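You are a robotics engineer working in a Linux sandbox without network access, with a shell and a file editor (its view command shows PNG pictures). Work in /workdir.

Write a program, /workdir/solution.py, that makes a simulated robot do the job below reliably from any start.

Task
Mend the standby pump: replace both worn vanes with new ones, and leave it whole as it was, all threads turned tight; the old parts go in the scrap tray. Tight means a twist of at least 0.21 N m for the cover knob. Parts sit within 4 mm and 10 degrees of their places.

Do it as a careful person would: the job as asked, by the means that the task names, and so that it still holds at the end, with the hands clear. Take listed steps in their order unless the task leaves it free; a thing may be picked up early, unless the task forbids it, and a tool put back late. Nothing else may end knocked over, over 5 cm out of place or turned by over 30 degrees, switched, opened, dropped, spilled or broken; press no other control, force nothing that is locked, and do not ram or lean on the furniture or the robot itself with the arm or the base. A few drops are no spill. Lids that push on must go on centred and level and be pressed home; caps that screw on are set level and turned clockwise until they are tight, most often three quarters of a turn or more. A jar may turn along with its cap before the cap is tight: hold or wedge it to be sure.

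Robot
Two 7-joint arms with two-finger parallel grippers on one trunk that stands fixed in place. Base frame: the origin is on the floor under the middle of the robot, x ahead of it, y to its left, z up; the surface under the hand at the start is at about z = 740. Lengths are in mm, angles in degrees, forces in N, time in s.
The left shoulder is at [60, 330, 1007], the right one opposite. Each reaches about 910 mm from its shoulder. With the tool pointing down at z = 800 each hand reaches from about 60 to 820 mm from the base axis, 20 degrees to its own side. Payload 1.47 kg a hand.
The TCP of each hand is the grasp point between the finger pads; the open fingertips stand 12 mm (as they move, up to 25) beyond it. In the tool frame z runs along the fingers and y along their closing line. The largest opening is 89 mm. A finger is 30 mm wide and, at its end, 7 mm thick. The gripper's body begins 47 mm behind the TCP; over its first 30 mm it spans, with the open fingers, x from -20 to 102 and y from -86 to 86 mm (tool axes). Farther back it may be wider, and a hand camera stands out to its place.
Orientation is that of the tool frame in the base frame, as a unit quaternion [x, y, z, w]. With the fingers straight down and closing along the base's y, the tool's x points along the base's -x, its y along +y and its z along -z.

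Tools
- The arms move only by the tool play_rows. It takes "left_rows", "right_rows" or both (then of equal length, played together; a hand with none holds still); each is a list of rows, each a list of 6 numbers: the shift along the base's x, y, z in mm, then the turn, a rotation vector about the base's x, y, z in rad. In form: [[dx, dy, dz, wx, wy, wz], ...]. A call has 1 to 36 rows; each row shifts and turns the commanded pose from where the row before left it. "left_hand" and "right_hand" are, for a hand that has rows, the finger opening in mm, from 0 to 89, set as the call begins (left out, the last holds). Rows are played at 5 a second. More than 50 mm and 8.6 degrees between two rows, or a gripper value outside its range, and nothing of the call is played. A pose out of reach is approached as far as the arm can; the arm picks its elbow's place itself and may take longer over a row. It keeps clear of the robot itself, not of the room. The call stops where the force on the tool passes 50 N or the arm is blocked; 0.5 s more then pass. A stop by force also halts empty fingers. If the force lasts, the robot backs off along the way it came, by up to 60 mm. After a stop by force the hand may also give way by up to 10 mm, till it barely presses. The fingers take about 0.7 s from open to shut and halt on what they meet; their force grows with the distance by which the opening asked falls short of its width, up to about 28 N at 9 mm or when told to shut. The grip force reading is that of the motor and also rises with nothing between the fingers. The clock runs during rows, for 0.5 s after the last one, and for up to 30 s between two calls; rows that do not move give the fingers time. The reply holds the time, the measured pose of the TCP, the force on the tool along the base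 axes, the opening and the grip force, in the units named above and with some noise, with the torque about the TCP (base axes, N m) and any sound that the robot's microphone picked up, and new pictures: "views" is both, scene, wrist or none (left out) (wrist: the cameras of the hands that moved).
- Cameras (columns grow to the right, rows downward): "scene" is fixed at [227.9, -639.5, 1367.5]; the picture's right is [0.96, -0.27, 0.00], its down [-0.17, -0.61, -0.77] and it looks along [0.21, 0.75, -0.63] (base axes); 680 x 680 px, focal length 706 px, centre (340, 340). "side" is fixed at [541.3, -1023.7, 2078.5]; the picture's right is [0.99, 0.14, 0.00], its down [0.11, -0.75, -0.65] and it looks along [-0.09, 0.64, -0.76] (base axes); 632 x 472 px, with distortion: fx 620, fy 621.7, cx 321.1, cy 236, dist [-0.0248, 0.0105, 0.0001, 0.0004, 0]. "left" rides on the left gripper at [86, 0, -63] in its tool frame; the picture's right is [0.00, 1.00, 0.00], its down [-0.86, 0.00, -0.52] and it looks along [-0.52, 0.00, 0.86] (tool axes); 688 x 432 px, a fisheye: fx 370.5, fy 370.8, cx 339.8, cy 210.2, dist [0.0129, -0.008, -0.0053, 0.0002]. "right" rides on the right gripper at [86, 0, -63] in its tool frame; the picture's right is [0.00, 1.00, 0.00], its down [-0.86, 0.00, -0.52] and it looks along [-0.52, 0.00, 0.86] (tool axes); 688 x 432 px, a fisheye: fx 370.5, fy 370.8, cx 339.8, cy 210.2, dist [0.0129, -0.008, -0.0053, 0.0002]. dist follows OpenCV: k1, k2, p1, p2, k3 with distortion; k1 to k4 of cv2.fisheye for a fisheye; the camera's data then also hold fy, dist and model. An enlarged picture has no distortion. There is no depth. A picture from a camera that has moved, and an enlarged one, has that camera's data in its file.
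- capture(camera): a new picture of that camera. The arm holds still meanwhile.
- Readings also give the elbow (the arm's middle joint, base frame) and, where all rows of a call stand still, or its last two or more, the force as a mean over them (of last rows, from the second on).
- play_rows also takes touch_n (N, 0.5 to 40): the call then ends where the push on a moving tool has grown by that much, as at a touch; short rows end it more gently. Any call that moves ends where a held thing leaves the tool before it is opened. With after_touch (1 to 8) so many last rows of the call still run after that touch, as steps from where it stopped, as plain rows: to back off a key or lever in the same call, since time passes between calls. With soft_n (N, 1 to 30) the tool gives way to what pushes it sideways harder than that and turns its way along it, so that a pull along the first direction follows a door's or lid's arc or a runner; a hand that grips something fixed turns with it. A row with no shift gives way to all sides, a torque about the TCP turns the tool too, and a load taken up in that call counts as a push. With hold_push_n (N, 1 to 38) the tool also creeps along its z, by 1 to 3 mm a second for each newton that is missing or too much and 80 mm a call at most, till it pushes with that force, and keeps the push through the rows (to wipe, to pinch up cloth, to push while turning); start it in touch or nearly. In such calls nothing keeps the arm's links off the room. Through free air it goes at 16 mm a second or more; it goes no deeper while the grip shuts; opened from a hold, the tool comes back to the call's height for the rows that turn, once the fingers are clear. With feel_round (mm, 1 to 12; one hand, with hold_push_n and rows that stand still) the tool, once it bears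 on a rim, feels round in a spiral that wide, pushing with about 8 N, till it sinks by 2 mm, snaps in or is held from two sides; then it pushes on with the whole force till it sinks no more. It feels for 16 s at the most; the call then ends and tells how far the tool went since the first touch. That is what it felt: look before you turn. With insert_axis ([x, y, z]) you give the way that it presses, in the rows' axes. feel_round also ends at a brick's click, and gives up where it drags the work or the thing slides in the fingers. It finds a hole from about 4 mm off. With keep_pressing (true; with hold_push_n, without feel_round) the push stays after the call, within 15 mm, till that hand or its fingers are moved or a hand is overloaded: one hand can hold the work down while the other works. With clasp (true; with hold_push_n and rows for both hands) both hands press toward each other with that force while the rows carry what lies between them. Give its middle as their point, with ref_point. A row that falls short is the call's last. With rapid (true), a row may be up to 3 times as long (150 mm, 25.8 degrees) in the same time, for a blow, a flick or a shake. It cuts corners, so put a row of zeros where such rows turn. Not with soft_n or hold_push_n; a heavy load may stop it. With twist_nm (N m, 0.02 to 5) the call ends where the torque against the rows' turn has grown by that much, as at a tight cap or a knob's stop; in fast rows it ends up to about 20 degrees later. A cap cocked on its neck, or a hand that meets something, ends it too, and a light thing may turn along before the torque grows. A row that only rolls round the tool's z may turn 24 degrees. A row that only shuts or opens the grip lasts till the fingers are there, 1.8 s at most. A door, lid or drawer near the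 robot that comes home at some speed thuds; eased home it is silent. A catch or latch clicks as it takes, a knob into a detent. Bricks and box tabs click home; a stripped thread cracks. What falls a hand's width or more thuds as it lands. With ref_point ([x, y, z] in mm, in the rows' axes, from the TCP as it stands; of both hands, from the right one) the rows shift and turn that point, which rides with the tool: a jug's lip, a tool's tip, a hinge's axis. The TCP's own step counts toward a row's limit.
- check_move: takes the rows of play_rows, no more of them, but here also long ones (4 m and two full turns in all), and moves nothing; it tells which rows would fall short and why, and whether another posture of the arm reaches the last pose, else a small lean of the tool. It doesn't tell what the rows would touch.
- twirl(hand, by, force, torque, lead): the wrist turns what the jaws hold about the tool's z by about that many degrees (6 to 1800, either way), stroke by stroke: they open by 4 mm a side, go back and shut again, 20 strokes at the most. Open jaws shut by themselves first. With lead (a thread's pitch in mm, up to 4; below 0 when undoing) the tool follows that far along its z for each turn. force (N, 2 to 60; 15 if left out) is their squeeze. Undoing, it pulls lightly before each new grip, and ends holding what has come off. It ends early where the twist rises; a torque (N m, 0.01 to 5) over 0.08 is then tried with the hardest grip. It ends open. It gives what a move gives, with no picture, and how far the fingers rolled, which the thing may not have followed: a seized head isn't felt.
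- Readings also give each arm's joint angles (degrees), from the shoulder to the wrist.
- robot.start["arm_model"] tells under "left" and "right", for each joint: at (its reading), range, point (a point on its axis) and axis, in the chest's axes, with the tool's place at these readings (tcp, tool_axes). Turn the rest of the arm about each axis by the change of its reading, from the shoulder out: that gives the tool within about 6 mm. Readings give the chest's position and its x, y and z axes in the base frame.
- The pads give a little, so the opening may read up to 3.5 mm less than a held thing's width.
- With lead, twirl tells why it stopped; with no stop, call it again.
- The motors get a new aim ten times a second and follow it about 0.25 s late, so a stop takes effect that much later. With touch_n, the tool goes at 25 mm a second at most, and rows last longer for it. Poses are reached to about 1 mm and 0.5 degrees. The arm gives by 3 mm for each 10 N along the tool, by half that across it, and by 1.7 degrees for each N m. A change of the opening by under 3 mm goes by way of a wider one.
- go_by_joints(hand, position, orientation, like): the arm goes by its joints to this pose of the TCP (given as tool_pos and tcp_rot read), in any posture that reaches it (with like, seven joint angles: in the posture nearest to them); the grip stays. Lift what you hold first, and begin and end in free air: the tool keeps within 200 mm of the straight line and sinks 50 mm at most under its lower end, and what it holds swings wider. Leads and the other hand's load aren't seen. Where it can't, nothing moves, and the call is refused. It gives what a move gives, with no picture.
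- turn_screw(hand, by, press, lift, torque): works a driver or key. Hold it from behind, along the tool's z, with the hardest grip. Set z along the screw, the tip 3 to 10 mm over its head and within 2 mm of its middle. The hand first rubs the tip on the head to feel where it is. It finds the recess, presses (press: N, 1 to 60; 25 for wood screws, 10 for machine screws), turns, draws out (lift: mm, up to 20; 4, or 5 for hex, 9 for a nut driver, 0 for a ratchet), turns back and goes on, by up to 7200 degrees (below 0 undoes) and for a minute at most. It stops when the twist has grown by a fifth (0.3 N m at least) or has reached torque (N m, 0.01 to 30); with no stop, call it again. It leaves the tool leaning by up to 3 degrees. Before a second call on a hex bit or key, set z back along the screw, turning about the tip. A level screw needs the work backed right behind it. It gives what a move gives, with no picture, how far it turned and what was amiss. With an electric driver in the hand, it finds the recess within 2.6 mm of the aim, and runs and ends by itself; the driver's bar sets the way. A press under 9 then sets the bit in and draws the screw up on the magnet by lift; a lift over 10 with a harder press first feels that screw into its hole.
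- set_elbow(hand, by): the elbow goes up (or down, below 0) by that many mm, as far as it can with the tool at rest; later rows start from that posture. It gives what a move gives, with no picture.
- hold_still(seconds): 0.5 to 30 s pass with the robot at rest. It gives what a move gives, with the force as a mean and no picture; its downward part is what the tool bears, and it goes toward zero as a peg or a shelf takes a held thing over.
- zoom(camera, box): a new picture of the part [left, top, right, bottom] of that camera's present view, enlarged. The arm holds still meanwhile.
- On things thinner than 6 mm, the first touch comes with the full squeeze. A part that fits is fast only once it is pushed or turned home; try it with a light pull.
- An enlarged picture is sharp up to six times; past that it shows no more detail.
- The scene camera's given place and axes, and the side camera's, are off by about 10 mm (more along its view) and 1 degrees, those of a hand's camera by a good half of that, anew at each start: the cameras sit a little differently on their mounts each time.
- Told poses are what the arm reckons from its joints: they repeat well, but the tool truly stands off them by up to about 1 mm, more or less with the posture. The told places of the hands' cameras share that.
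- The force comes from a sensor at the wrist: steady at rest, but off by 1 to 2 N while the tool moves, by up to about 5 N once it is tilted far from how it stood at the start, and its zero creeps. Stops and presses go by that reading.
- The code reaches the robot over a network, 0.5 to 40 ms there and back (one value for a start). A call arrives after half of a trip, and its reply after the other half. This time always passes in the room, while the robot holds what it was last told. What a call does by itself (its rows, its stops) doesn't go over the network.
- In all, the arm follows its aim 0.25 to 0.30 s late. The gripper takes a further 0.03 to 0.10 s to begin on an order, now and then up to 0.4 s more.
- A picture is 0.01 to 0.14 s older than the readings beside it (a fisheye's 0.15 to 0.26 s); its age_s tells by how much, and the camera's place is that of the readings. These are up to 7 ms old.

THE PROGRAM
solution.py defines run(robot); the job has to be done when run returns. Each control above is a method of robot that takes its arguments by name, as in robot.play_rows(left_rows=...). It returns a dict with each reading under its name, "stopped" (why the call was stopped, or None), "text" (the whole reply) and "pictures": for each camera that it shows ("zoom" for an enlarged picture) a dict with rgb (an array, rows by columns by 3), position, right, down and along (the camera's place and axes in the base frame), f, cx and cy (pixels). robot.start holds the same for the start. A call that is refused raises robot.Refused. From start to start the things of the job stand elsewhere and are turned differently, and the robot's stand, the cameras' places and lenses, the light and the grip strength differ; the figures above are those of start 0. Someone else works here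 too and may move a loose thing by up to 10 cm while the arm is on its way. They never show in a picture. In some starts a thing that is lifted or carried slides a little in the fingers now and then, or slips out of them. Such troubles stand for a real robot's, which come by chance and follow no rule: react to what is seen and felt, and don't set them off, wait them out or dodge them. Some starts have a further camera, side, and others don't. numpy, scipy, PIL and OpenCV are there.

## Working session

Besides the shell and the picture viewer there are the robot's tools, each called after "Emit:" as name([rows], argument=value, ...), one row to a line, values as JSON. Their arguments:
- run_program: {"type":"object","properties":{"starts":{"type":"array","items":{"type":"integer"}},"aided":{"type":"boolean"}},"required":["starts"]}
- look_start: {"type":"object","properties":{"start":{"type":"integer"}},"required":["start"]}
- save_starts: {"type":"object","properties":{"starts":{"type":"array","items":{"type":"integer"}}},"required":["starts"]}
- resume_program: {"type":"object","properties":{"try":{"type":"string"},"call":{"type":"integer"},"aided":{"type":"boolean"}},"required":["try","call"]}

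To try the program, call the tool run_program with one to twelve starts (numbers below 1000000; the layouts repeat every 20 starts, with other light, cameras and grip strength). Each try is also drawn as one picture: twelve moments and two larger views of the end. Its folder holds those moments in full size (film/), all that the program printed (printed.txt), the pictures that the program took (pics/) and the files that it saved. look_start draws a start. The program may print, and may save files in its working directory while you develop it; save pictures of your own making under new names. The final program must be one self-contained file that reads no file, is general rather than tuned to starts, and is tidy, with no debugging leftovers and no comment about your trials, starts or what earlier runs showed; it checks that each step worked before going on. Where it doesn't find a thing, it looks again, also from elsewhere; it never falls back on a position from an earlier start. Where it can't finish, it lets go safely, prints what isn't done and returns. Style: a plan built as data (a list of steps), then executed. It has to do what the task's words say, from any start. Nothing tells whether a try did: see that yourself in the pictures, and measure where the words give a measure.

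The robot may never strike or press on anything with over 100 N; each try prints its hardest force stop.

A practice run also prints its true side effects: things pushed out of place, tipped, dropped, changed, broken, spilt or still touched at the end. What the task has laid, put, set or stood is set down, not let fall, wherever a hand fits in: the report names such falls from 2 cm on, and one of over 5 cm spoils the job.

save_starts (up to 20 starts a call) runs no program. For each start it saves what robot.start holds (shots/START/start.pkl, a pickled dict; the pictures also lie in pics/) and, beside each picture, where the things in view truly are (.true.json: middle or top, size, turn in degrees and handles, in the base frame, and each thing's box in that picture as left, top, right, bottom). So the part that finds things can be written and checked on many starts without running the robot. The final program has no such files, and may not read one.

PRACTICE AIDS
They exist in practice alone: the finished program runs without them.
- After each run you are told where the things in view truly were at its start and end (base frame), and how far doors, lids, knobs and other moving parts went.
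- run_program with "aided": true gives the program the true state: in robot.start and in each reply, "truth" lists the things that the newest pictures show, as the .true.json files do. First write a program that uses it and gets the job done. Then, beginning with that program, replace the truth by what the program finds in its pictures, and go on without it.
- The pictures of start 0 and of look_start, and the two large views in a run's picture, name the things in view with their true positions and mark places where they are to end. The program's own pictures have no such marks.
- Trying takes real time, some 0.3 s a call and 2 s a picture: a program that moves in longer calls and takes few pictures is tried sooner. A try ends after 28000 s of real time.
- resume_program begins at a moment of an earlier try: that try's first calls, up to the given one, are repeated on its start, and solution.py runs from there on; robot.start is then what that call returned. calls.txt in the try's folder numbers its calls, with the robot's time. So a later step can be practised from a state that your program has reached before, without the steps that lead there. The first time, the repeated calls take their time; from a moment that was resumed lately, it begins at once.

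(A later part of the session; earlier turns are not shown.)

```bash
cd /workdir && cat src/50* src/60*
```

```text
# ---------------------------------------------------------------- what is on the bench

# Places in the pump's frame from over which the whole bench is seen.
TOUR = [(0, 0, 0), (-110, 170, 0), (-110, -170, 0), (90, 220, 0), (70, -230, 0), (-40, 300, 0), (-30, -360, 0)]


class Part:
    """A thing on the bench. Its seats are poses in which it is sunk into, or over, another thing."""

    def __init__(self, name, kind, seats=()):
        self.name, self.kind, self.seats, self.spare = name, kind, list(seats), []
        self.pose, self.known = (self.seats[0], True) if self.seats else (None, False)

    @property
    def middle(self):
        return carry(self.pose, self.kind.middle)

    @property
    def points(self):
        return carry(self.pose, self.kind.skin)

    def found(self, pose):
        """Notes where it is; of the poses that look alike, the one nearest to the last is kept."""
        if self.pose is not None:
            pose = min((pose @ twin for twin in self.kind.twins), key=lambda p: norm(turn_of(inv(self.pose) @ p)))
        self.pose, self.known = pose, True

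    def astray(self, pose):
        """How far it stands out of the room that it would fill in the pose."""
        points = carry(inv(pose), self.points)
        return -np.max([solid.depth(points) for solid in self.kind.solids], 0).min()


class Bench:
    """The pump, the parts round it, and the two arms that look at them."""

    def __init__(self, robot):
        self.robot = robot
        self.left, self.right = self.arms = [Arm(robot, side) for side in ("left", "right")]
        self.pump, self.parts, self.slots = frame((450, 0, BENCH_HEIGHT)), {}, {}

    def add(self, name, kind, seats=()):
        self.parts[name] = Part(name, kind, seats)
        return self.parts[name]

    def holder_of(self, part):
        return next((arm for arm in self.arms if arm.load is part), None)

    def bodies(self, *without):
        return [(PUMP, self.pump), *((part.kind.shell, part.pose) for part in self.parts.values()
                                     if part.known and part not in without and not self.holder_of(part))]

    def terrain(self, *without):
        return Terrain(place_of(self.pump), [(KEEP_OUT, self.pump), *self.bodies(*without)])

    def park(self, arm):
        if norm(arm.place - arm.home) > 20:
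            arm.travel(tool(arm.home, arm.state[3]), self.terrain())

    def use(self, arm):
        """Gets the other arm out of this one's way."""
        self.park(self.right if arm is self.left else self.left)
        return arm

    def views_of(self, place, distance, points=None, count=3, arm=None):
        """Pictures of a place from several sides, enlarged to the points if these are given."""
        nearer = self.left if self.left.distance_to(place) < 640 else self.right
        arm = self.use(arm or next((arm for arm in self.arms if arm.load), nearer))
        terrain, views = self.terrain(), []
        sweep = 1 if arm.state[3] < arm.mid_yaw else -1
        twists = [np.clip(arm.state[3] - arm.mid_yaw, -110, 110)] * (count == 1)
        for twist in (*twists, -115 * sweep, 0, 115 * sweep, 58 * sweep, -58 * sweep):
            poses = (arm.viewpoint(place, arm.mid_yaw + twist, -8 * (count > 1), distance + more) for more in range(0, 200, 25))
            pose = next((p for p in poses if terrain.gap(carry(p, arm.points()), 20) > 25), None)
            if len(views) < count and pose is not None and arm.reaches(pose):
                arm.travel(pose, terrain)
                views.append(arm.look(points))
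        if not views:
            raise Trouble(f"the {arm.side} hand cannot get a view of {np.round(place)}")
        return views

    def examine(self, part, pose):
        """Looks closely at where a part seems to be, and notes its pose if it is there."""
        kind = part.kind
        views = self.views_of(carry(pose, kind.middle), 130 + 0.7 * kind.size, carry(pose, kind.skin))
        fit = polish(kind, pose, views, self.bodies(part), self.terrain(part))
        if fit.support > LIKELY:
            part.found(fit.pose)
        return fit.support > LIKELY

    def seek(self, part, views, centre, radius):
        """Looks for a part in the views, first where it is likely to be; tells whether it was found."""
        bodies, terrain = self.bodies(part), self.terrain(part)
        others = [other for other in self.parts.values() if other.known and other.kind is part.kind and other is not part]
        guesses = [pose for pose in (part.pose, *part.seats) if pose is not None and norm(place_of(pose) - centre) < radius
                   and all(other.astray(pose) > 8 for other in others)]
        fits = [polish(part.kind, pose, views, bodies, terrain) for pose in guesses]
        if not any(fit.support > SURE for fit in fits):
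            fits.append(search(part.kind, views, bodies, terrain, centre, radius))
        best = max(fits, key=lambda fit: fit.support)
        return best.support > FAINT and self.examine(part, best.pose)

    def locate(self, part):
        """Finds a part: near where it was last, or else anywhere on the bench."""
        part.known = False
        last = place_of(self.pump) if part.pose is None else part.middle
        tour = sorted(carry(self.pump, TOUR), key=lambda place: norm(place - last))
        for centre, distance, radius in [(last, 210, 140), *((place, 300, 200) for place in tour)]:
            centre = np.array([*centre[:2], min(centre[2], self.terrain().under(centre, 10) + 15)])
            if self.seek(part, self.views_of(centre, distance), centre, radius):
                return
        raise Trouble(f"the {part.name} was not found")

    def confirm(self, part, view, spreads=(3, 3, 0.4, 0.7, 0.7, 4)):
        """Checks in one picture that a part is where it should be, and corrects its pose."""
        fit = refit(part.kind, part.pose, [view], self.bodies(part), spreads)
        part.known = fit.support > LIKELY
        if part.known:
            part.pose = fit.pose
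        return part.known

    def bare_terrain(self, part, place):
        """The terrain round a place, with a wall on all that a picture does not show to be bare bench."""
        view, = self.views_of(place, 330, count=1, arm=self.left)
        terrain = self.terrain(part)
        ground = terrain.places(np.s_[0:2 * terrain.HALF:4, 0:2 * terrain.HALF:4], terrain.level)
        pixels = view.project(ground)
        bare = view.shows(pixels) & (sample(view.likeness(BENCH), pixels) > 0.3)
        terrain.heights += 100 * np.kron(~ndimage.median_filter(bare, 3), np.ones((4, 4)))
        return terrain
# ---------------------------------------------------------------- picking and placing

HOVER = frame((0, 0, -36))
SPARE_PLACES = [(110, 220, 0), (-135, 200, 0), (-135, -170, 0)]
NUDGES = [frame(), *(frame(1.3 * heading(a)) for a in range(0, 360, 60)),
          *(frame(2.6 * heading(a)) for a in range(15, 360, 30))]

Goal = namedtuple("Goal", "pose cost", defaults=(0,))
Move = namedtuple("Move", "arm grip opening goal")


def pinches(part, terrain):
    """The grips by which a part can be had as it lies, upright or leaning, with the fingers clear of the ground."""
    handle = part.kind.handle.surface(1)
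    centre = carry(part.pose, part.kind.handle.corners.mean(0))
    for closing in (s * c for c in part.kind.closings for s in (1, -1)):
        across, depths = part.pose[:3, :3] @ closing, handle @ closing
        if abs(across[2]) > 0.6:
            continue
        face, width = carry(part.pose, handle[depths > depths.max() - 0.6]), np.ptp(depths)
        along = unit(across * across[2] - UP)
        upright = frame(centre)
        upright[:3, :3] = np.array([np.cross(across, along), across, along]).T
        tip = fingertip(width)
        for lean, shift in itertools.product(range(-55, 56, 11), range(-20, 21, 8)):
            pose = upright @ frame(turn=(0, lean, 0)) @ frame((shift, 0, 12 - tip))
            lack = 0.7 - terrain.gap(carry(pose, skin_of_fingers(round(width) + 4)))
            pose = pose @ frame((0, 0, max(lack, 0) / pose[2, 2]))
            x, _, z = carry(inv(pose), face).T
            pinched = np.sum((abs(x) < 15) & (z < tip) & (z > tip - 42))
            if pinched >= 8:
                yield Grip(inv(part.pose) @ pose, width, 1000 / np.sqrt(pinched))


def plan_move(bench, part, grips, goals, arms):
    """The cheapest way of gripping a part that also serves to bring it to one of the goals, or None."""
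    terrain = bench.terrain(part)
    held = bench.holder_of(part)
    if held:
        arms, grips = [arm for arm in arms if arm is held], [Grip(inv(held.hold), held.width, 0)]
    if not (arms and grips and goals):
        return None
    in_part = np.array([grip.pose for grip in grips])
    picks, places = part.pose @ in_part, np.array([goal.pose for goal in goals]) @ in_part[:, None]
    turns = 20 * norm(places[..., :3, :3] - picks[:, None, :3, :3], axis=(-1, -2))
    fixed = turns + np.add.outer([grip.cost for grip in grips], [goal.cost for goal in goals])
    costs = np.array([fixed + arm.strain(picks)[:, None] + arm.strain(places) + 100 * (arm is bench.right) for arm in arms])

    def fits(pose, width, opening, margin):
        return all(terrain.gap(carry(pose, hand_points(o)), margin) > 0 for o in (round(width), opening))

    @functools.lru_cache(None)
    def pick_opening(g):
        openings = (round(grips[g].width + slack) for slack in (15, 8))
        return next((o for o in openings if (held or fits(picks[g], grips[g].width, o, 1))
                     and not pierces(part, grips[g].pose, o)), None)

    @functools.lru_cache(None)
    def pick_reached(a, g):
        return bool(held) or arms[a].reaches(picks[g] @ HOVER, picks[g])

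    refusals = 0
    for index in np.argsort(costs, axis=None)[:min(np.isfinite(costs).sum(), 20000)]:
        a, g, k = np.unravel_index(index, costs.shape)
        opening = pick_opening(g)
        if opening and fits(places[g, k], grips[g].width, opening, 1) and pick_reached(a, g):
            if arms[a].reaches(raised(picks[g], 40), raised(places[g, k], 40), places[g, k]):
                return Move(arms[a], grips[g], opening, goals[k].pose)
            refusals += 1
            if refusals > 40:
                break
    return None


def pierces(part, grip_pose, opening):
    points = carry(grip_pose, hand_points(opening))
    return any(solid.depth(points).max() > 0 for solid in part.kind.solids)


def back_out(arm):
    arm.shift(arm.pose[:3, :3] @ place_of(HOVER), 60)


def reach_for(bench, part, arm, grip, opening):
    """Brings the open fingers round a part, after a last look at it from just above."""
    bench.use(arm).travel(part.pose @ grip.pose @ HOVER, bench.terrain(), opening)
    if not bench.confirm(part, arm.look(part.points)):
        raise Trouble(f"the {part.name} is not where it was")
    pose = part.pose @ grip.pose
    grounded = bench.terrain(part).gap(carry(pose, hand_points(round(grip.width)))) < 3
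    arm.move(pose @ HOVER, 30)
    touched = arm.feel(pose @ frame((0, 0, 6 * grounded)), 3, 12 if grounded else 20)
    if touched and carry(inv(pose), arm.place)[2] < -4 - 2 * grounded:
        back_out(arm)
        part.known = False
        raise Trouble(f"the fingers met something on their way to the {part.name}")
    if touched:
        arm.shift(-arm.pose[:3, 2] * max(fingertip(grip.width) - fingertip(opening), 0))


def pick(bench, part, move):
    arm, width = move.arm, move.grip.width
    reach_for(bench, part, arm, move.grip, move.opening)
    arm.set_opening(0)
    if not 0.6 * width < arm.opening < width + 3:
        arm.set_opening(move.opening)
        back_out(arm)
        part.known = False
        raise Trouble(f"the fingers missed the {part.name}")
    arm.take(part, width)
    lift(bench, arm)


def clearance(bench, arm, pose):
    """How far the load has to rise from a pose, with the hand, to be clear of all round it."""
    points = carry(pose @ inv(arm.hold), arm.points())
    return max(CARRY_GAP - bench.terrain().gap(points, 4), 0)


def lift(bench, arm):
    """Raises the load clear; where it sticks, the hand gives way sideways."""
    clear = raised(arm.pose, clearance(bench, arm, arm.load.pose))
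    if arm.feel(clear, 12, 25) and arm.move(clear, 15, soft_n=3):
        raise Trouble(f"the {arm.load.name} is stuck")


def hover(bench, arm, goal, least=0, also=()):
    """Carries the load to just over a goal, and sees how it now sits in the fingers."""
    part = arm.load
    arm.travel(raised(goal, max(clearance(bench, arm, goal), least)) @ inv(arm.hold), bench.terrain())
    view = arm.look(np.vstack([part.points, *also]))
    pinch = arm.pose @ frame((0, 0, fingertip(arm.width) - 8))
    fit = refit(part.kind, part.pose, [view], bench.bodies(), (1, 0.5, 1, 0.6, 1.5, 0.3 if arm.width < 10 else 1.5), axes=pinch)
    if fit.support > FAINT:
        part.pose = fit.pose
        arm.take(part, arm.width)
    return view


def height_over(arm, goal):
    return (arm.load.middle - carry(goal, arm.load.kind.middle))[2]


def lower(arm, goal, force=4, beyond=6):
    """Lowers the load toward a goal till it meets something; tells how far over the goal it then is."""
    arm.feel(raised(goal, -beyond) @ inv(arm.hold), force)
    return height_over(arm, goal)


def align(arm, goal):
    """Sets the load right over a goal, at its present height."""
    arm.move(raised(goal, height_over(arm, goal)) @ inv(arm.hold), 30)


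def sink(arm, goal, nudges, within=3.5):
    """Lowers the load into a seat. Where it catches, it is eased off and tried a little to the side."""
    deepest, tries = np.inf, [goal]
    while tries:
        aim = tries.pop(0)
        align(arm, aim)
        height = lower(arm, aim)
        if height < within:
            return
        if height < deepest - 4:
            deepest, tries = height, [aim @ nudge for nudge in nudges]
        arm.shift(3 * UP)
    raise Trouble(f"the {arm.load.name} does not go down into its seat")


def release(bench, arm, opening):
    """Lets go of the load where it stands, and looks whether it has stayed."""
    part = arm.load
    arm.load = None
    arm.set_opening(opening)
    back_out(arm)
    bench.confirm(part, arm.look(part.points), (2, 2, 1, 1.5, 1.5, 3))


def set_down(bench, arm, goal, opening):
    hover(bench, arm, goal, 28)
    align(arm, goal)
    if lower(arm, goal, 3) > 6:
        arm.load.spare = []
        lift(bench, arm)
        raise Trouble(f"something is in the way under the {arm.load.name}")
    release(bench, arm, opening)


def spare_goals(bench, part, wish, stances):
    """Poses in which a part can rest on bare bench, as near to the wished place as there is room."""
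    terrain = bench.bare_terrain(part, wish)
    yaw = bearing(bench.pump[:, 0])
    shifts = sorted((np.array([x, y, 0]) for x in range(-180, 181, 12) for y in range(-180, 181, 12)), key=norm)
    footprint = carry(part.kind.resting(UP, wish, yaw), part.kind.skin[::3])
    margin = 16 if len(stances) == 1 else 40
    place = next((wish + shift for shift in shifts if bench.left.distance_to(wish + shift) < 660
                  and terrain.gap(footprint + shift, margin) > -1), None)
    if place is None:
        return []
    goals = [Goal(part.kind.resting(up, place, yaw + turn), cost) for up, cost in stances for turn in range(0, 360, 30)]
    return [goal for goal in goals if terrain.gap(carry(goal.pose, part.kind.skin[::3]), 8) > -1]


def regrasp(bench, part):
    """Moves a part that cannot be worked with as it lies to a better stance or place."""
    grips = [*part.kind.grips, *pinches(part, bench.terrain(part))]
    here = np.array([*part.middle[:2], bench.pump[2, 3]])
    wishes = [here] * int(bench.left.distance_to(here) < 640) + list(carry(bench.pump, SPARE_PLACES))
    for wish in wishes:
        move = plan_move(bench, part, grips, spare_goals(bench, part, wish, part.kind.stances), bench.arms)
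        if move:
            if not move.arm.load:
                pick(bench, part, move)
            return set_down(bench, move.arm, move.goal, move.opening)
    part.known = bool(bench.holder_of(part))
    raise Trouble(f"the {part.name} lies where the fingers cannot get at it")


def bring(bench, part, arrived, goals, place, arms, any_grip=False):
    """Gets a part to where arrived() holds: goals() lists the poses to aim for and place puts it into one."""
    for _ in range(5):
        if not part.known:
            bench.locate(part)
        held = bench.holder_of(part)
        if not held and arrived():
            return
        aims = goals()
        move = plan_move(bench, part, part.kind.grips, aims, arms)
        if not move and any_grip:
            move = plan_move(bench, part, list(pinches(part, bench.terrain(part))), aims, arms)
        if not move:
            regrasp(bench, part)
            continue
        if not held:
            pick(bench, part, move)
        place(bench, move.arm, move.goal, move.opening)
    raise Trouble(f"the {part.name} does not stay where it is put")
```

```bash
cd /workdir && cat src/70* && cat x/dev.py cfg.py mk.py ed.py lg.sh show.py
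```

```text
# ---------------------------------------------------------------- the steps of the job

# Yaw, pitch and distance of the views from which a hand's camera is calibrated on the pump.
CALIBRATION = [(30, 0, 225), (80, 35, 235), (130, 0, 320), (180, 0, 205), (225, 35, 240), (270, -12, 240)]
KNOB_SEATS = {"left knob": frame(STUD_PLACES[0] + EAR_TOP * UP), "right knob": frame(STUD_PLACES[1] + EAR_TOP * UP)}
COVER_SEAT = frame(RIM * UP)
TIGHT = 0.3
VANE_NAMES = ("first", "second")


def pump_sightings(bench):
    """Rough poses of the pump: from the fixed cameras and the hands as they stand, then from other lookouts."""
    pictures = [bench.robot.capture(camera=name)["pictures"][name] for name in bench.robot.start["pictures"]]
    poses = [pose for picture in pictures for pose in knob_pairs(View(picture), BENCH_HEIGHT)]
    yield from sorted(poses, key=lambda p: -sum(norm(place_of(p) - place_of(q)) < 40 for q in poses))
    for arm, y, yaw in itertools.product(bench.arms, (180, 20), (0, 180)):
        bench.use(arm).travel(tool((400, arm.sign * y, arm.home[2]), arm.sign * yaw), bench.terrain())
        yield from knob_pairs(arm.look(), BENCH_HEIGHT)


def calibrate(bench, arm):
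    """Fits the pump and the hand camera's mount to pictures from all round it, which are returned.

    The pictures tell heights least well, so the bench keeps its given height if they nearly agree with it."""
    terrain, views = bench.terrain(), []
    arm.mount = frame()
    for yaw, pitch, distance in CALIBRATION:
        bench.use(arm).travel(arm.viewpoint(carry(bench.pump, 80 * UP), arm.sign * yaw, pitch, distance), terrain)
        views.append(arm.look())
    ring = carry(bench.pump, [radius * way for radius in (140, 180, 220) for way in ROUND])
    arm.bench = np.median(np.vstack([sample(v.rgb, v.project(ring[v.sees(ring, bench.bodies())])) for v in views]), 0)
    for view in views:
        view.bench = arm.bench
    knobs = [Piece(KNOB, seat, RED) for seat in KNOB_SEATS.values()]
    fit = fit_edges(views, knobs, bench.pump, (12, 12, 10, 0.01, 0.01, 3), (20, 12, 7, 4, 2.5), mount_spreads=(7, 7, 15, 1, 1, 1))
    fit = fit_edges(views, [*knobs, Piece(COVER, COVER_SEAT, VIOLET)], fit.pose, (10, 10, 10, 0.01, 0.01, 3), (2.5, 1.5, 1),
                    mount_spreads=(6, 6, 6, 1, 1, 1))
    lack = BENCH_HEIGHT - fit.pose[2, 3]
    lack *= abs(lack) < 4.5
    arm.mount = inv(views[0].told) @ raised(views[0].pose, lack)
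    for view in views:
        view.mount = arm.mount
    return fit._replace(pose=raised(fit.pose, lack)), views


def set_pump(bench, pose):
    bench.pump = pose
    bench.add("cover", COVER_KIND, [pose @ COVER_SEAT])
    for name, seat in KNOB_SEATS.items():
        bench.add(name, KNOB_KIND, [pose @ seat, raised(pose @ seat, THREAD_LENGTH)])


def find_pump(bench):
    for pose in pump_sightings(bench):
        set_pump(bench, pose)
        for arm in (bench.right, bench.left):
            fit, arm.first_views = calibrate(bench, arm)
            if fit.support < FAINT:
                break
            set_pump(bench, fit.pose)
        else:
            return
    raise Trouble("the pump was not found")


def find_thing(bench, name, kind):
    part = bench.add(name, kind)
    if not any(bench.seek(part, arm.first_views, place_of(bench.pump), 420) for arm in bench.arms):
        bench.locate(part)


def find_new_vanes(bench):
    seats = [bench.parts["holder"].pose @ frame(place) for place in HOLDER_SLOTS]
    seats.sort(key=lambda seat: norm(place_of(seat) - place_of(bench.pump)))
    seats = [seat @ spin(180 * (seat[:3, 0] @ bench.pump[:3, 0] < 0)) for seat in seats]
    vanes = [bench.add(f"{name} new vane", NEW_VANE, [seat]) for name, seat in zip(VANE_NAMES, seats)]
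    for vane in vanes:
        if not bench.examine(vane, vane.pose):
            bench.locate(vane)


def twirl(bench, knob, yaw, by, **options):
    """Turns a knob on its stud till the wrist tells of a stop, which is returned."""
    arm, axis = bench.left, knob.seats[0]
    grip = KNOB_KIND.grips[0]._replace(pose=frame(52 * UP, (yaw - bearing(axis[:, 0])) * UP) @ DOWN)
    knob.pose = raised(axis, knob.pose[2, 3] - axis[2, 3])
    reach_for(bench, knob, arm, grip, 48)
    for _ in range(5):
        for _ in range(2):
            arm.move(tool((*axis[:2, 3], arm.place[2]), yaw))
        stopped = arm.call("twirl", hand=arm.side, by=by, lead=np.sign(by) * THREAD_PITCH, **options)
        knob.pose = arm.pose @ inv(grip.pose)
        if stopped:
            return stopped
    return ""


def on_stud(knob):
    return any(knob.astray(seat) < 5 for seat in knob.seats)


def unscrew(bench, name):
    knob, arm = bench.parts[name], bench.left
    if not knob.known:
        bench.locate(knob)
    if bench.holder_of(knob) or not on_stud(knob):
        return
    if "come off" not in twirl(bench, knob, 80, -720, force=25):
        arm.set_opening(48)
        back_out(arm)
        knob.known = False
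        raise Trouble(f"the {name} has not come off")
    arm.take(knob, KNOB_KIND.grips[0].width)
    lift(bench, arm)


def choose_place(bench, name, wish):
    part = bench.parts[name]
    part.spare = spare_goals(bench, part, carry(bench.pump, wish), [(UP, 0)])


def set_aside(bench, name):
    part = bench.parts[name]

    def aside():
        level = bench.pump[2, 3]
        return part.pose[2, 2] > 0.99 and part.pose[2, 3] < level + 4 and bench.left.distance_to(part.middle) < 680

    bring(bench, part, aside, lambda: part.spare, set_down, [bench.left])


def slot_seat(bench, rotor, angle):
    """The pose of a vane in the rotor's slot at an angle: its outer edge stands just off the bore."""
    slot = rotor @ spin(angle)
    ahead, beside, _ = carry(inv(slot), place_of(bench.pump))
    return slot @ frame((ahead + np.sqrt(BORE_RADIUS ** 2 - beside ** 2) - 16.3, 0, 0))


def vane_colours(bench, seat, views):
    """How black and how brown the top of a vane in this seat would look in the views."""
    top = carry(seat, [(x, y, 44) for x in range(-10, 11, 2) for y in (-1, 0, 1)])
    return np.array([np.mean([sample(view.likeness(colour), view.project(top)) for view in views]) for colour in (BLACK, BROWN)])


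def rotor_views(bench):
    centre = bench.pump @ frame(ROTOR_PLACE)
    return bench.views_of(carry(centre, 44 * UP), 160, carry(centre, drum(46, (15, 44)).corners), arm=bench.left)


def inspect_rotor(bench):
    """Finds the rotor's slots, and tells the worn vanes, which are brown, from the sound black ones."""
    views, quarters = rotor_views(bench), range(0, 360, 90)
    rotor = max((bench.pump @ frame(ROTOR_PLACE, a * UP) for a in range(0, 90, 2)),
                key=lambda pose: sum(vane_colours(bench, slot_seat(bench, pose, a), views).max() for a in quarters))
    vanes = [Piece(VANE, inv(rotor) @ slot_seat(bench, rotor, a), None, True) for a in quarters]
    fit = fit_edges(views, [Piece(ROTOR, frame(), None, True), *vanes], rotor, (1.5, 1.5, 1, 0.01, 0.01, 3), (2.5, 1.5, 1, 0.7),
                    [(PUMP, bench.pump)])
    seats = [slot_seat(bench, fit.pose, a) for a in quarters]
    colours = [vane_colours(bench, seat, views) for seat in seats]
    worn = [seat for seat, (black, brown) in zip(seats, colours) if brown > max(black, 0.25)]
    if fit.support < FAINT or len(worn) != 2:
        raise Trouble(f"{len(worn)} worn vanes were seen in the rotor")
    bench.add("rotor", ROTOR_KIND, [fit.pose])
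    for k, seat in enumerate(seat for seat in seats if not any(seat is other for other in worn)):
        bench.add(f"{VANE_NAMES[k]} sound vane", NEW_VANE, [seat])
    for name, seat, other in zip(VANE_NAMES, worn, worn[::-1]):
        bench.add(f"{name} worn vane", WORN_VANE, [seat, other])
        bench.parts[f"{name} new vane"].seats[:0] = [seat, other]


def in_tray(bench, vane):
    return TRAY_ROOM.depth(carry(inv(bench.parts["tray"].pose), vane.middle)) > 0


def lay_in_tray(bench, arm, goal, opening):
    """Lays the held vane on the tray's floor. One that is held on end is leant over, to sink down flat."""
    vane, tray = arm.load, bench.parts["tray"]
    in_tray_frame = inv(tray.pose) @ goal
    arm.travel(raised(goal, 21 + CARRY_GAP) @ inv(arm.hold), bench.terrain())
    if not bench.confirm(tray, arm.look(), (3, 3, 0.1, 0.01, 0.01, 3)):
        raise Trouble("the tray is not where it was")
    goal = tray.pose @ in_tray_frame
    align(arm, goal)
    if lower(arm, goal, 3) > 12:
        lift(bench, arm)
        tray.known = False
        raise Trouble("something is in the way in the tray")
    arm.load, vane.known = None, False
    arm.set_opening(opening + 6)
    back_out(arm)


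def scrap(bench, name):
    vane, tray = bench.parts[name], bench.parts["tray"]

    def goals():
        if not tray.known:
            bench.locate(tray)
        terrain, poses = bench.terrain(vane), []
        for lean, side, yaw in itertools.product((20, 90, 160), (25, -25), (0, 180)):
            for up in ((0, s * np.sin(np.radians(lean)), np.cos(np.radians(lean))) for s in (1, -1)):
                poses.append(tray.pose @ WORN_VANE.resting(np.array(up), np.array([side, 0, TRAY_FLOOR]), yaw))
        return [Goal(pose, -50 * terrain.gap(carry(pose, WORN_VANE.skin), 8)) for pose in poses]

    if not tray.known:
        bench.locate(tray)
    bring(bench, vane, lambda: in_tray(bench, vane), goals, lay_in_tray, bench.arms, any_grip=True)


def slide_into_slot(bench, arm, goal, opening):
    """Enters the slot well outward of the seat, feels for the slot's inner end, and goes down just off that."""
    rotor = bench.parts["rotor"]
    outward = unit((place_of(goal) - place_of(rotor.pose)) * (1 - UP))
    outward = np.sign(goal[:3, 0] @ outward) * goal[:3, 0]
    across = np.cross(UP, outward)
    view = hover(bench, arm, frame(5 * outward) @ goal, also=[rotor.points])
    fit = fit_edges([view], [Piece(ROTOR, frame(), None, True)], rotor.pose, (1, 1, 0.1, 0.01, 0.01, 0.5), (1.5, 1, 0.7),
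                    [*bench.bodies(rotor), (VANE, arm.load.pose)])
    if fit.support > FAINT:
        goal = fit.pose @ inv(rotor.pose) @ goal
    entry = frame(5 * outward + (RIM - BORE_FLOOR + 13) * UP) @ goal
    in_vane = [goal[:3, :3].T @ way for way in (across, outward)]
    sink(arm, entry, [frame(step * in_vane[0]) for step in (0.8, -0.8, 1.6, -1.6, 2.4, -2.4)], 0)
    start = arm.pose
    if not arm.feel(frame(-10 * outward) @ start, 2.5, 5):
        arm.move(start)
        raise Trouble("the inner end of the slot was not felt")
    arm.shift(1.0 * outward)
    goal = raised(arm.load.pose, (carry(goal, NEW_VANE.middle) - arm.load.middle)[2])
    sink(arm, goal, [frame(step * in_vane[1]) for step in (-0.7, 0.7, -1.4, 1.4)])
    release(bench, arm, opening)


def fit_vane(bench, name):
    vane = bench.parts[name]
    seat = vane.seats[0]
    goals = [Goal(seat @ twin, 200 * bool(k)) for k, twin in enumerate(NEW_VANE.twins)]
    bring(bench, vane, lambda: vane.astray(seat) < 3, lambda: goals, slide_into_slot, [bench.left])


def check_rotor(bench):
    views = rotor_views(bench)
    for part in bench.parts.values():
        if part.kind is NEW_VANE:
            fit = refit(part.kind, part.seats[0], views, bench.bodies(part), (2, 2, 2, 2, 2, 2), (3, 1.5, 1))
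            part.pose = fit.pose
            if vane_colours(bench, fit.pose, views).argmax() or part.astray(part.seats[0]) > 3.5:
                raise Trouble(f"the {part.name} is not down in its slot")


def lower_over_studs(bench, arm, goal, opening):
    hover(bench, arm, goal)
    turns = [spin(0.8), spin(-0.8)] * (arm.load.kind is COVER_KIND)
    sink(arm, goal, [*NUDGES[:7], *turns, *NUDGES[7:]])
    release(bench, arm, opening)


def fit_cover(bench):
    cover = bench.parts["cover"]
    bring(bench, cover, lambda: cover.astray(cover.seats[0]) < 3, lambda: [Goal(cover.seats[0])], lower_over_studs, [bench.left])


def start_knob(bench, name):
    knob = bench.parts[name]
    goals = [Goal(knob.seats[1] @ twin) for twin in KNOB_KIND.twins]
    bring(bench, knob, lambda: on_stud(knob), lambda: goals, lower_over_studs, [bench.left])


def tighten(bench, name):
    knob, arm = bench.parts[name], bench.left
    start_knob(bench, name)
    stopped = twirl(bench, knob, 220, 720, torque=TIGHT)
    back_out(arm)
    if "rose to the torque" not in stopped:
        knob.known = False
        raise Trouble(f"the {name} has not come tight")
    knob.pose = knob.seats[0]
    if not bench.confirm(knob, arm.look(knob.points), (0.3, 0.3, 3, 0.1, 0.1, 0.1)) or knob.astray(knob.seats[0]) > 2.5:
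        twirl(bench, knob, 80, -90, force=60)
        raise Trouble(f"the {name} is tight before it is down")


def check_tray(bench):
    tray = bench.parts["tray"]
    if not bench.examine(tray, tray.pose):
        bench.locate(tray)
    for name in VANE_NAMES:
        vane = bench.parts[f"{name} worn vane"]
        vane.known = in_tray(bench, vane) and bench.examine(vane, vane.pose)
        scrap(bench, vane.name)


def clear_hands(bench):
    for arm in bench.arms:
        if arm.load:
            lift(bench, arm)
            regrasp(bench, arm.load)
    for arm in bench.arms:
        bench.park(arm)


# ---------------------------------------------------------------- the plan

Step = namedtuple("Step", "text action arguments", defaults=((),))

PLAN = [
    Step("find the pump and calibrate the hand cameras on it", find_pump),
    Step("find the scrap tray", find_thing, ("tray", TRAY_KIND)),
    Step("find the vane holder", find_thing, ("holder", HOLDER_KIND)),
    Step("find the new vanes", find_new_vanes),
    Step("choose a place for the left knob", choose_place, ("left knob", (70, 150, 0))),
    Step("unscrew the left knob", unscrew, ("left knob",)),
    Step("set the left knob aside", set_aside, ("left knob",)),
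    Step("choose a place for the right knob", choose_place, ("right knob", (-60, -145, 0))),
    Step("unscrew the right knob", unscrew, ("right knob",)),
    Step("set the right knob aside", set_aside, ("right knob",)),
    Step("choose a place for the cover", choose_place, ("cover", (-145, 0, 0))),
    Step("set the cover aside", set_aside, ("cover",)),
    Step("find the worn vanes", inspect_rotor),
    Step("lay the first worn vane in the scrap tray", scrap, ("first worn vane",)),
    Step("lay the second worn vane in the scrap tray", scrap, ("second worn vane",)),
    Step("fit the first new vane", fit_vane, ("first new vane",)),
    Step("fit the second new vane", fit_vane, ("second new vane",)),
    Step("check the four vanes", check_rotor),
    Step("put the cover back", fit_cover),
    Step("screw the left knob tight", tighten, ("left knob",)),
    Step("screw the right knob tight", tighten, ("right knob",)),
    Step("check the scrap tray", check_tray),
    Step("take the hands clear", clear_hands),
]
TRIES = 8


def attempt(bench, step):
    """Carries out a step, again and again if need be; tells whether it worked."""
    for _ in range(TRIES):
        try:
            step.action(bench, *step.arguments)
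            return True
        except (Trouble, bench.robot.Refused) as trouble:
            print(f"trouble while trying to {step.text}: {trouble}")
    return False


def run(robot):
    bench = Bench(robot)
    for index, step in enumerate(PLAN):
        if not attempt(bench, step):
            attempt(bench, PLAN[-1])
            print("Not done:", "; ".join(left.text for left in PLAN[index:-1] or [step]))
            return
    print("The pump is mended.")
# dev harness (never part of the final program)
import pickle, time, os, traceback, json
np.set_printoptions(precision=1, suppress=True, linewidth=220)
CFG = json.load(open('/workdir/x/cfg.json')) if os.path.exists('/workdir/x/cfg.json') else {}
_log = open('log.txt', 'w'); D = dict(n=0, truth=[], pic=0, views=[])
def log(*a): print(*a, file=_log, flush=True)
KINDS = dict(KNOB_KIND=KNOB_KIND, COVER_KIND=COVER_KIND, NEW_VANE=NEW_VANE, WORN_VANE=WORN_VANE, HOLDER_KIND=HOLDER_KIND, TRAY_KIND=TRAY_KIND, ROTOR_KIND=ROTOR_KIND)
TN = dict(KNOB_KIND='cover knob', COVER_KIND='pump cover', NEW_VANE='carbon vane', WORN_VANE='worn vane', TRAY_KIND='scrap tray')
def kname(k): return next(n for n, v in KINDS.items() if v is k)
def versus(kind, pose):
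    if pose is None: return 'none'
    c = carry(pose, kind.middle); s = f'at {c} tilt {angle_between(pose[:3,2],UP):.1f} yaw {bearing(pose[:,0]):.1f}'
    ts = [t for t in D['truth'] if t['name'] == TN.get(kname(kind)) and 'centre' in t]
    if ts:
        t = min(ts, key=lambda t: norm(c - t['centre'])); s += f" | err {c - t['centre']} true tilt {t['tilt']} yaw {t['yaw']}"
    return s
class Proxy:
    def __init__(s, robot): s._r = robot; s.start = robot.start; s.Refused = robot.Refused; D['truth'] = robot.start.get('truth', [])
    def __getattr__(s, name):
        def f(**kw):
            try: r = getattr(s._r, name)(**kw)
            except s._r.Refused as e: log('   REFUSED', name, e); raise
            D['n'] += 1
            if r.get('truth'): D['truth'] = r['truth']
            if name in ('check_move',):
                if 'short' in r['text']: log('   check_move:', r['text'][:150].replace('\n', ' '))
                return r
            if name in ('capture', 'zoom'): return r
            side = kw.get('hand') or ('left' if 'left_rows' in kw else 'right')
            if side + '_tool_pos' not in r: return r
            P = frame(r[side + '_tool_pos'], Rotation.from_quat(r[side + '_tcp_rot']).as_rotvec(degrees=True))
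            o = {k: v for k, v in kw.items() if not k.endswith('rows') and k != 'hand'}
            extra = [l for l in r['text'].split('\n') if not l.startswith(('time', 'left', 'right', 'chest', 'stopped', 'strokes'))]
            log(f"  #{D['n']} t{r['time']} {name if name!='play_rows' else len(kw[side+'_rows'])} {side[0]} {coordinates(P, 150 if side=='left' else -150)} F{np.array(r[side+'_ft_force'])} op{r[side+'_opening']}" + (f" J{np.round(r[side+'_joint angles']).astype(int)}" if len(kw.get(side+'_rows','x'*9))>8 else ''), o or '', r['stopped'] or '', *extra)
            return r
        return f
def _wrap(name, show):
    f = globals()[name]
    def g(*a, **k):
        t = time.time(); D['depth'] = D.get('depth', 0) + 1
        try: r = f(*a, **k)
        finally: D['depth'] -= 1
        if D['depth'] == 0: log(f'   {name}', show(r, *a, **k), f'({time.time()-t:.1f}s)')
        return r
    globals()[name] = g
def _fit(r, kind, *a, **k):
    if CFG.get('keep', True):
        vs = next(x for x in a if isinstance(x, list) and x and isinstance(x[0], View)); bodies = next((x for x in a if isinstance(x, list) and x and isinstance(x[0], tuple)), [])
        ids = []
        for v in vs:
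            if not hasattr(v, 'id'):
                v.id = D['pic'] = D['pic'] + 1
                pickle.dump((v.picture, v.mount, v.bench, v.own[0][1], v.opening, D['truth']), open(f'view{v.id}.pkl', 'wb'))
            ids.append(v.id)
        D['fit'] = D.get('fit', 0) + 1
        names = {id(PUMP): 'PUMP', **{id(k_.shell): n for n, k_ in KINDS.items()}}
        pickle.dump(dict(kind=kname(kind), pose=r.pose, views=ids, first=a[0] if isinstance(a[0], np.ndarray) else None, bodies=[(names[id(s)], p) for s, p in bodies], truth=D['truth'], support=r.support), open(f"fit{D['fit']}.pkl", 'wb'))
    return f"[{D.get('fit')}] {kname(kind)} sup {r.support:.2f} " + versus(kind, r.pose)
for n in ('refit', 'polish', 'search'): _wrap(n, _fit)
_wrap('fit_edges', lambda r, views, pieces, pose, *a, **k: f'sup {r.support:.2f} at {place_of(r.pose)} yaw {bearing(r.pose[:,0]):.2f} moved {place_of(r.pose)-place_of(pose)} mount {place_of(views[0].mount)}')
_wrap('plan_move', lambda r, bench, part, grips, goals, arms: f'{part.name} {len(grips)}x{len(goals)} -> ' + ('NONE' if r is None else f'{r.arm.side} w{r.grip.width:.0f} o{r.opening} c{r.grip.cost:.0f} pick {r.arm.aim(part.pose@r.grip.pose)} place {r.arm.aim(r.goal@r.grip.pose)}'))
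_look = Arm.look
def look(s, points=None):
    v = _look(s, points); v.opening = s.opening; return v
Arm.look = look
_follow = Arm.follow
def follow(s, states, speed, **o):
    """deliberate drops: cfg drops = {part name: [fraction of the carry, ...]}"""
    plan = D['drops'].get(s.load.name) if s.load and speed == 80 else None
    if plan:
        f = plan.pop(0)
        if f is not None:
            st = list(paced(states, speed / 5, 8)); k = int(f * (len(st) - 1)); log('   DELIBERATE DROP', s.load.name, f)
            if k: s.play(st[:k + 1])
            st = st[k:k + 3]; s.play(st + st[-1:] * 2, round(s.width + 12)); s.set_opening(0); s.set_opening(0)
            return ''
    return _follow(s, states, speed, **o)
Arm.follow = follow
def save(bench, i):
    pickle.dump(dict(n=D['n'], step=i, pump=bench.pump, parts=[(p.name, kname(p.kind), p.seats, p.pose, p.known, [tuple(g) for g in p.spare]) for p in bench.parts.values()],
        arms=[dict(mount=a.mount, bench=a.bench, load=a.load and a.load.name, hold=a.hold, width=a.width, home=a.home, first_pose=a.first_pose, pic=a.first_view.picture) for a in bench.arms]), open(f'state{i}.pkl', 'wb'))
def run(robot):
    robot = Proxy(robot); first = 0; D['drops'] = {k: list(v) for k, v in CFG.get('drops', {}).items()}
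    if CFG.get('random_drops'):
        rnd = np.random.default_rng(int(abs(np.sum(robot.start['pictures']['left']['rgb'], dtype=np.int64))) if robot.start.get('pictures') else None)
        for n, p in CFG['random_drops'].items():
            D['drops'][n] = [float(rnd.random()) if rnd.random() < q else None for q in p]
        log('DROPS', D['drops'])
    if CFG.get('resume'):
        S = pickle.load(open(CFG['resume'], 'rb')); first = S['step']; D['n'] = S['n']
        robot.start = dict(robot._r.hold_still(seconds=0.5)); D['n'] += 1; robot.start['pictures'] = {s: a['pic'] for s, a in zip(('left', 'right'), S['arms'])}
    bench = Bench(robot)
    if CFG.get('resume'):
        bench.pump = S['pump']
        for n, k, seats, pose, known, spare in S['parts']:
            p = bench.add(n, KINDS[k], seats); p.pose, p.known, p.spare = pose, known, [Goal(*g) for g in spare]
        for a, d in zip(bench.arms, S['arms']):
            a.mount, a.bench, a.hold, a.width, a.home, a.first_pose = (d[k] for k in ('mount', 'bench', 'hold', 'width', 'home', 'first_pose')); a.load = d['load'] and bench.parts[d['load']]
    t0 = time.time()
    for i, step in enumerate(PLAN):
        if i < first or i in CFG.get('skip', []): continue
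        save(bench, i); log(f"STEP {i} {step.text}  call {D['n']} real {time.time()-t0:.0f}s")
        if i >= CFG.get('until', 99): break
        for k in range(CFG.get('tries', TRIES)):
            try: step.action(bench, *step.arguments); break
            except (Trouble, robot.Refused) as e: log('TROUBLE', e); print('trouble', step.text, e)
            except Exception: log(traceback.format_exc()); print(traceback.format_exc()); return
        else:
            save(bench, 100 + i); log('FAILED', step.text, 'call', D['n']); print('FAILED', step.text); return
    log('DONE', time.time() - t0); print('done')
import sys,json,subprocess
cfg=eval('dict('+(sys.argv[1] if len(sys.argv)>1 else '')+')')
subprocess.run(['python3','/workdir/mk.py','/workdir/x/dev.py'])
s=open('/workdir/solution.py').read()
import re
s=re.sub(r"CFG = json.load.*",lambda m:'CFG = '+repr(cfg),s); open('/workdir/solution.py','w').write(s)
compile(s,'s','exec')
if cfg.get('resume'):
    import pickle; print('resume at call',pickle.load(open(cfg['resume'],'rb'))['n'])
import sys,glob
src='\n\n'.join(open(f).read() for f in sorted(glob.glob('/workdir/src/*.py')))
for t in sys.argv[1:]: src+='\n\n'+open(t).read()
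open('/workdir/solution.py','w').write(src)
import glob
def sub(f,a,b):
    f=glob.glob(f'/workdir/src/{f}*.py')[0] if not f.endswith('.py') else f
    s=open(f).read(); assert s.count(a)==1,(f,s.count(a),a); open(f,'w').write(s.replace(a,b))
def cut(f,a,b,new=''):
    """replace from the start of a up to (not including) b"""
    f=glob.glob(f'/workdir/src/{f}*.py')[0] if not f.endswith('.py') else f
    s=open(f).read(); assert s.count(a)==1,(f,s.count(a),a); i=s.index(a); j=s.index(b,i+1) if b else len(s); open(f,'w').write(s[:i]+new+s[j:])
#!/bin/bash
# usage: lg.sh run from_step [to_step]
awk -v a="STEP $2 " -v b="STEP ${3:-99} " 'index($0,a)==1{p=1} index($0,b)==1{p=0} p' runs/$1/log.txt | sed -E "s/stopped in row ([0-9]+) \((left|right) hand\): the force on the tool changed.*/TOUCH\1/; s/np.float64//; s/ +/ /g; s/\[ /[/g; s/ \]/]/g; s/-0\.( |\])/0\1/g; s/ \([0-9.]+s\)//" | cut -c1-${W:-170}
from dv import *
g=use('00','10','2','30'); globals().update(g)
import time
np.set_printoptions(precision=1,suppress=True,linewidth=200)
from t_srch import draw
def getview(run,i):
    p,m,b,t,op,tr=pickle.load(open(f'runs/{run}/view{i}.pkl','rb')); v=View(p,m,b,[(fingers(op),t)]); v.truth=tr; v.tool=t; return v
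def getfit(run,i):
    f=pickle.load(open(f'runs/{run}/fit{i}.pkl','rb')); f['kname']=f['kind']; f['kind']=g[f['kind']]; f['views']=[getview(run,k) for k in f['views']]
    f['bodies']=[(PUMP if n=='PUMP' else g[n].shell,p) for n,p in f['bodies']]; f['terrain']=Terrain(place_of(f['bodies'][0][1]),f['bodies']); return f
def pic(f,v,pose=None,half=230):
    pose=f['pose'] if pose is None else pose; k=f['kind']
    c=v.project(carry(pose,k.middle)); r=0.75*k.size*v.pixels_per_mm(carry(pose,k.middle)); z=half/r
    M=np.array([[z,0,half-z*c[0]],[0,z,half-z*c[1]]]); im=cv2.warpAffine((255*(v.picture['rgb']/255.)**.65).astype(np.uint8),M,(2*half,2*half),flags=cv2.INTER_CUBIC)
    _,px,_=outline(v,k.solids,pose,f['bodies'],False)
    for u in (px-c)*z+half: cv2.circle(im,(int(round(u[0]*16)),int(round(u[1]*16))),18,(0,255,0),-1,cv2.LINE_AA,4)
    return im
if __name__=='__main__':
    ims=[]
    for a in sys.argv[1:]:
        run,ids=a.split(':')
        for i in ids.split(','):
            f=getfit(run,int(i)); ims+=[pic(f,v) for v in f['views'][:3]]
    tile(ims,3 if len(ims)!=4 else 4,scale=1 if len(ims)<7 else .75)
```

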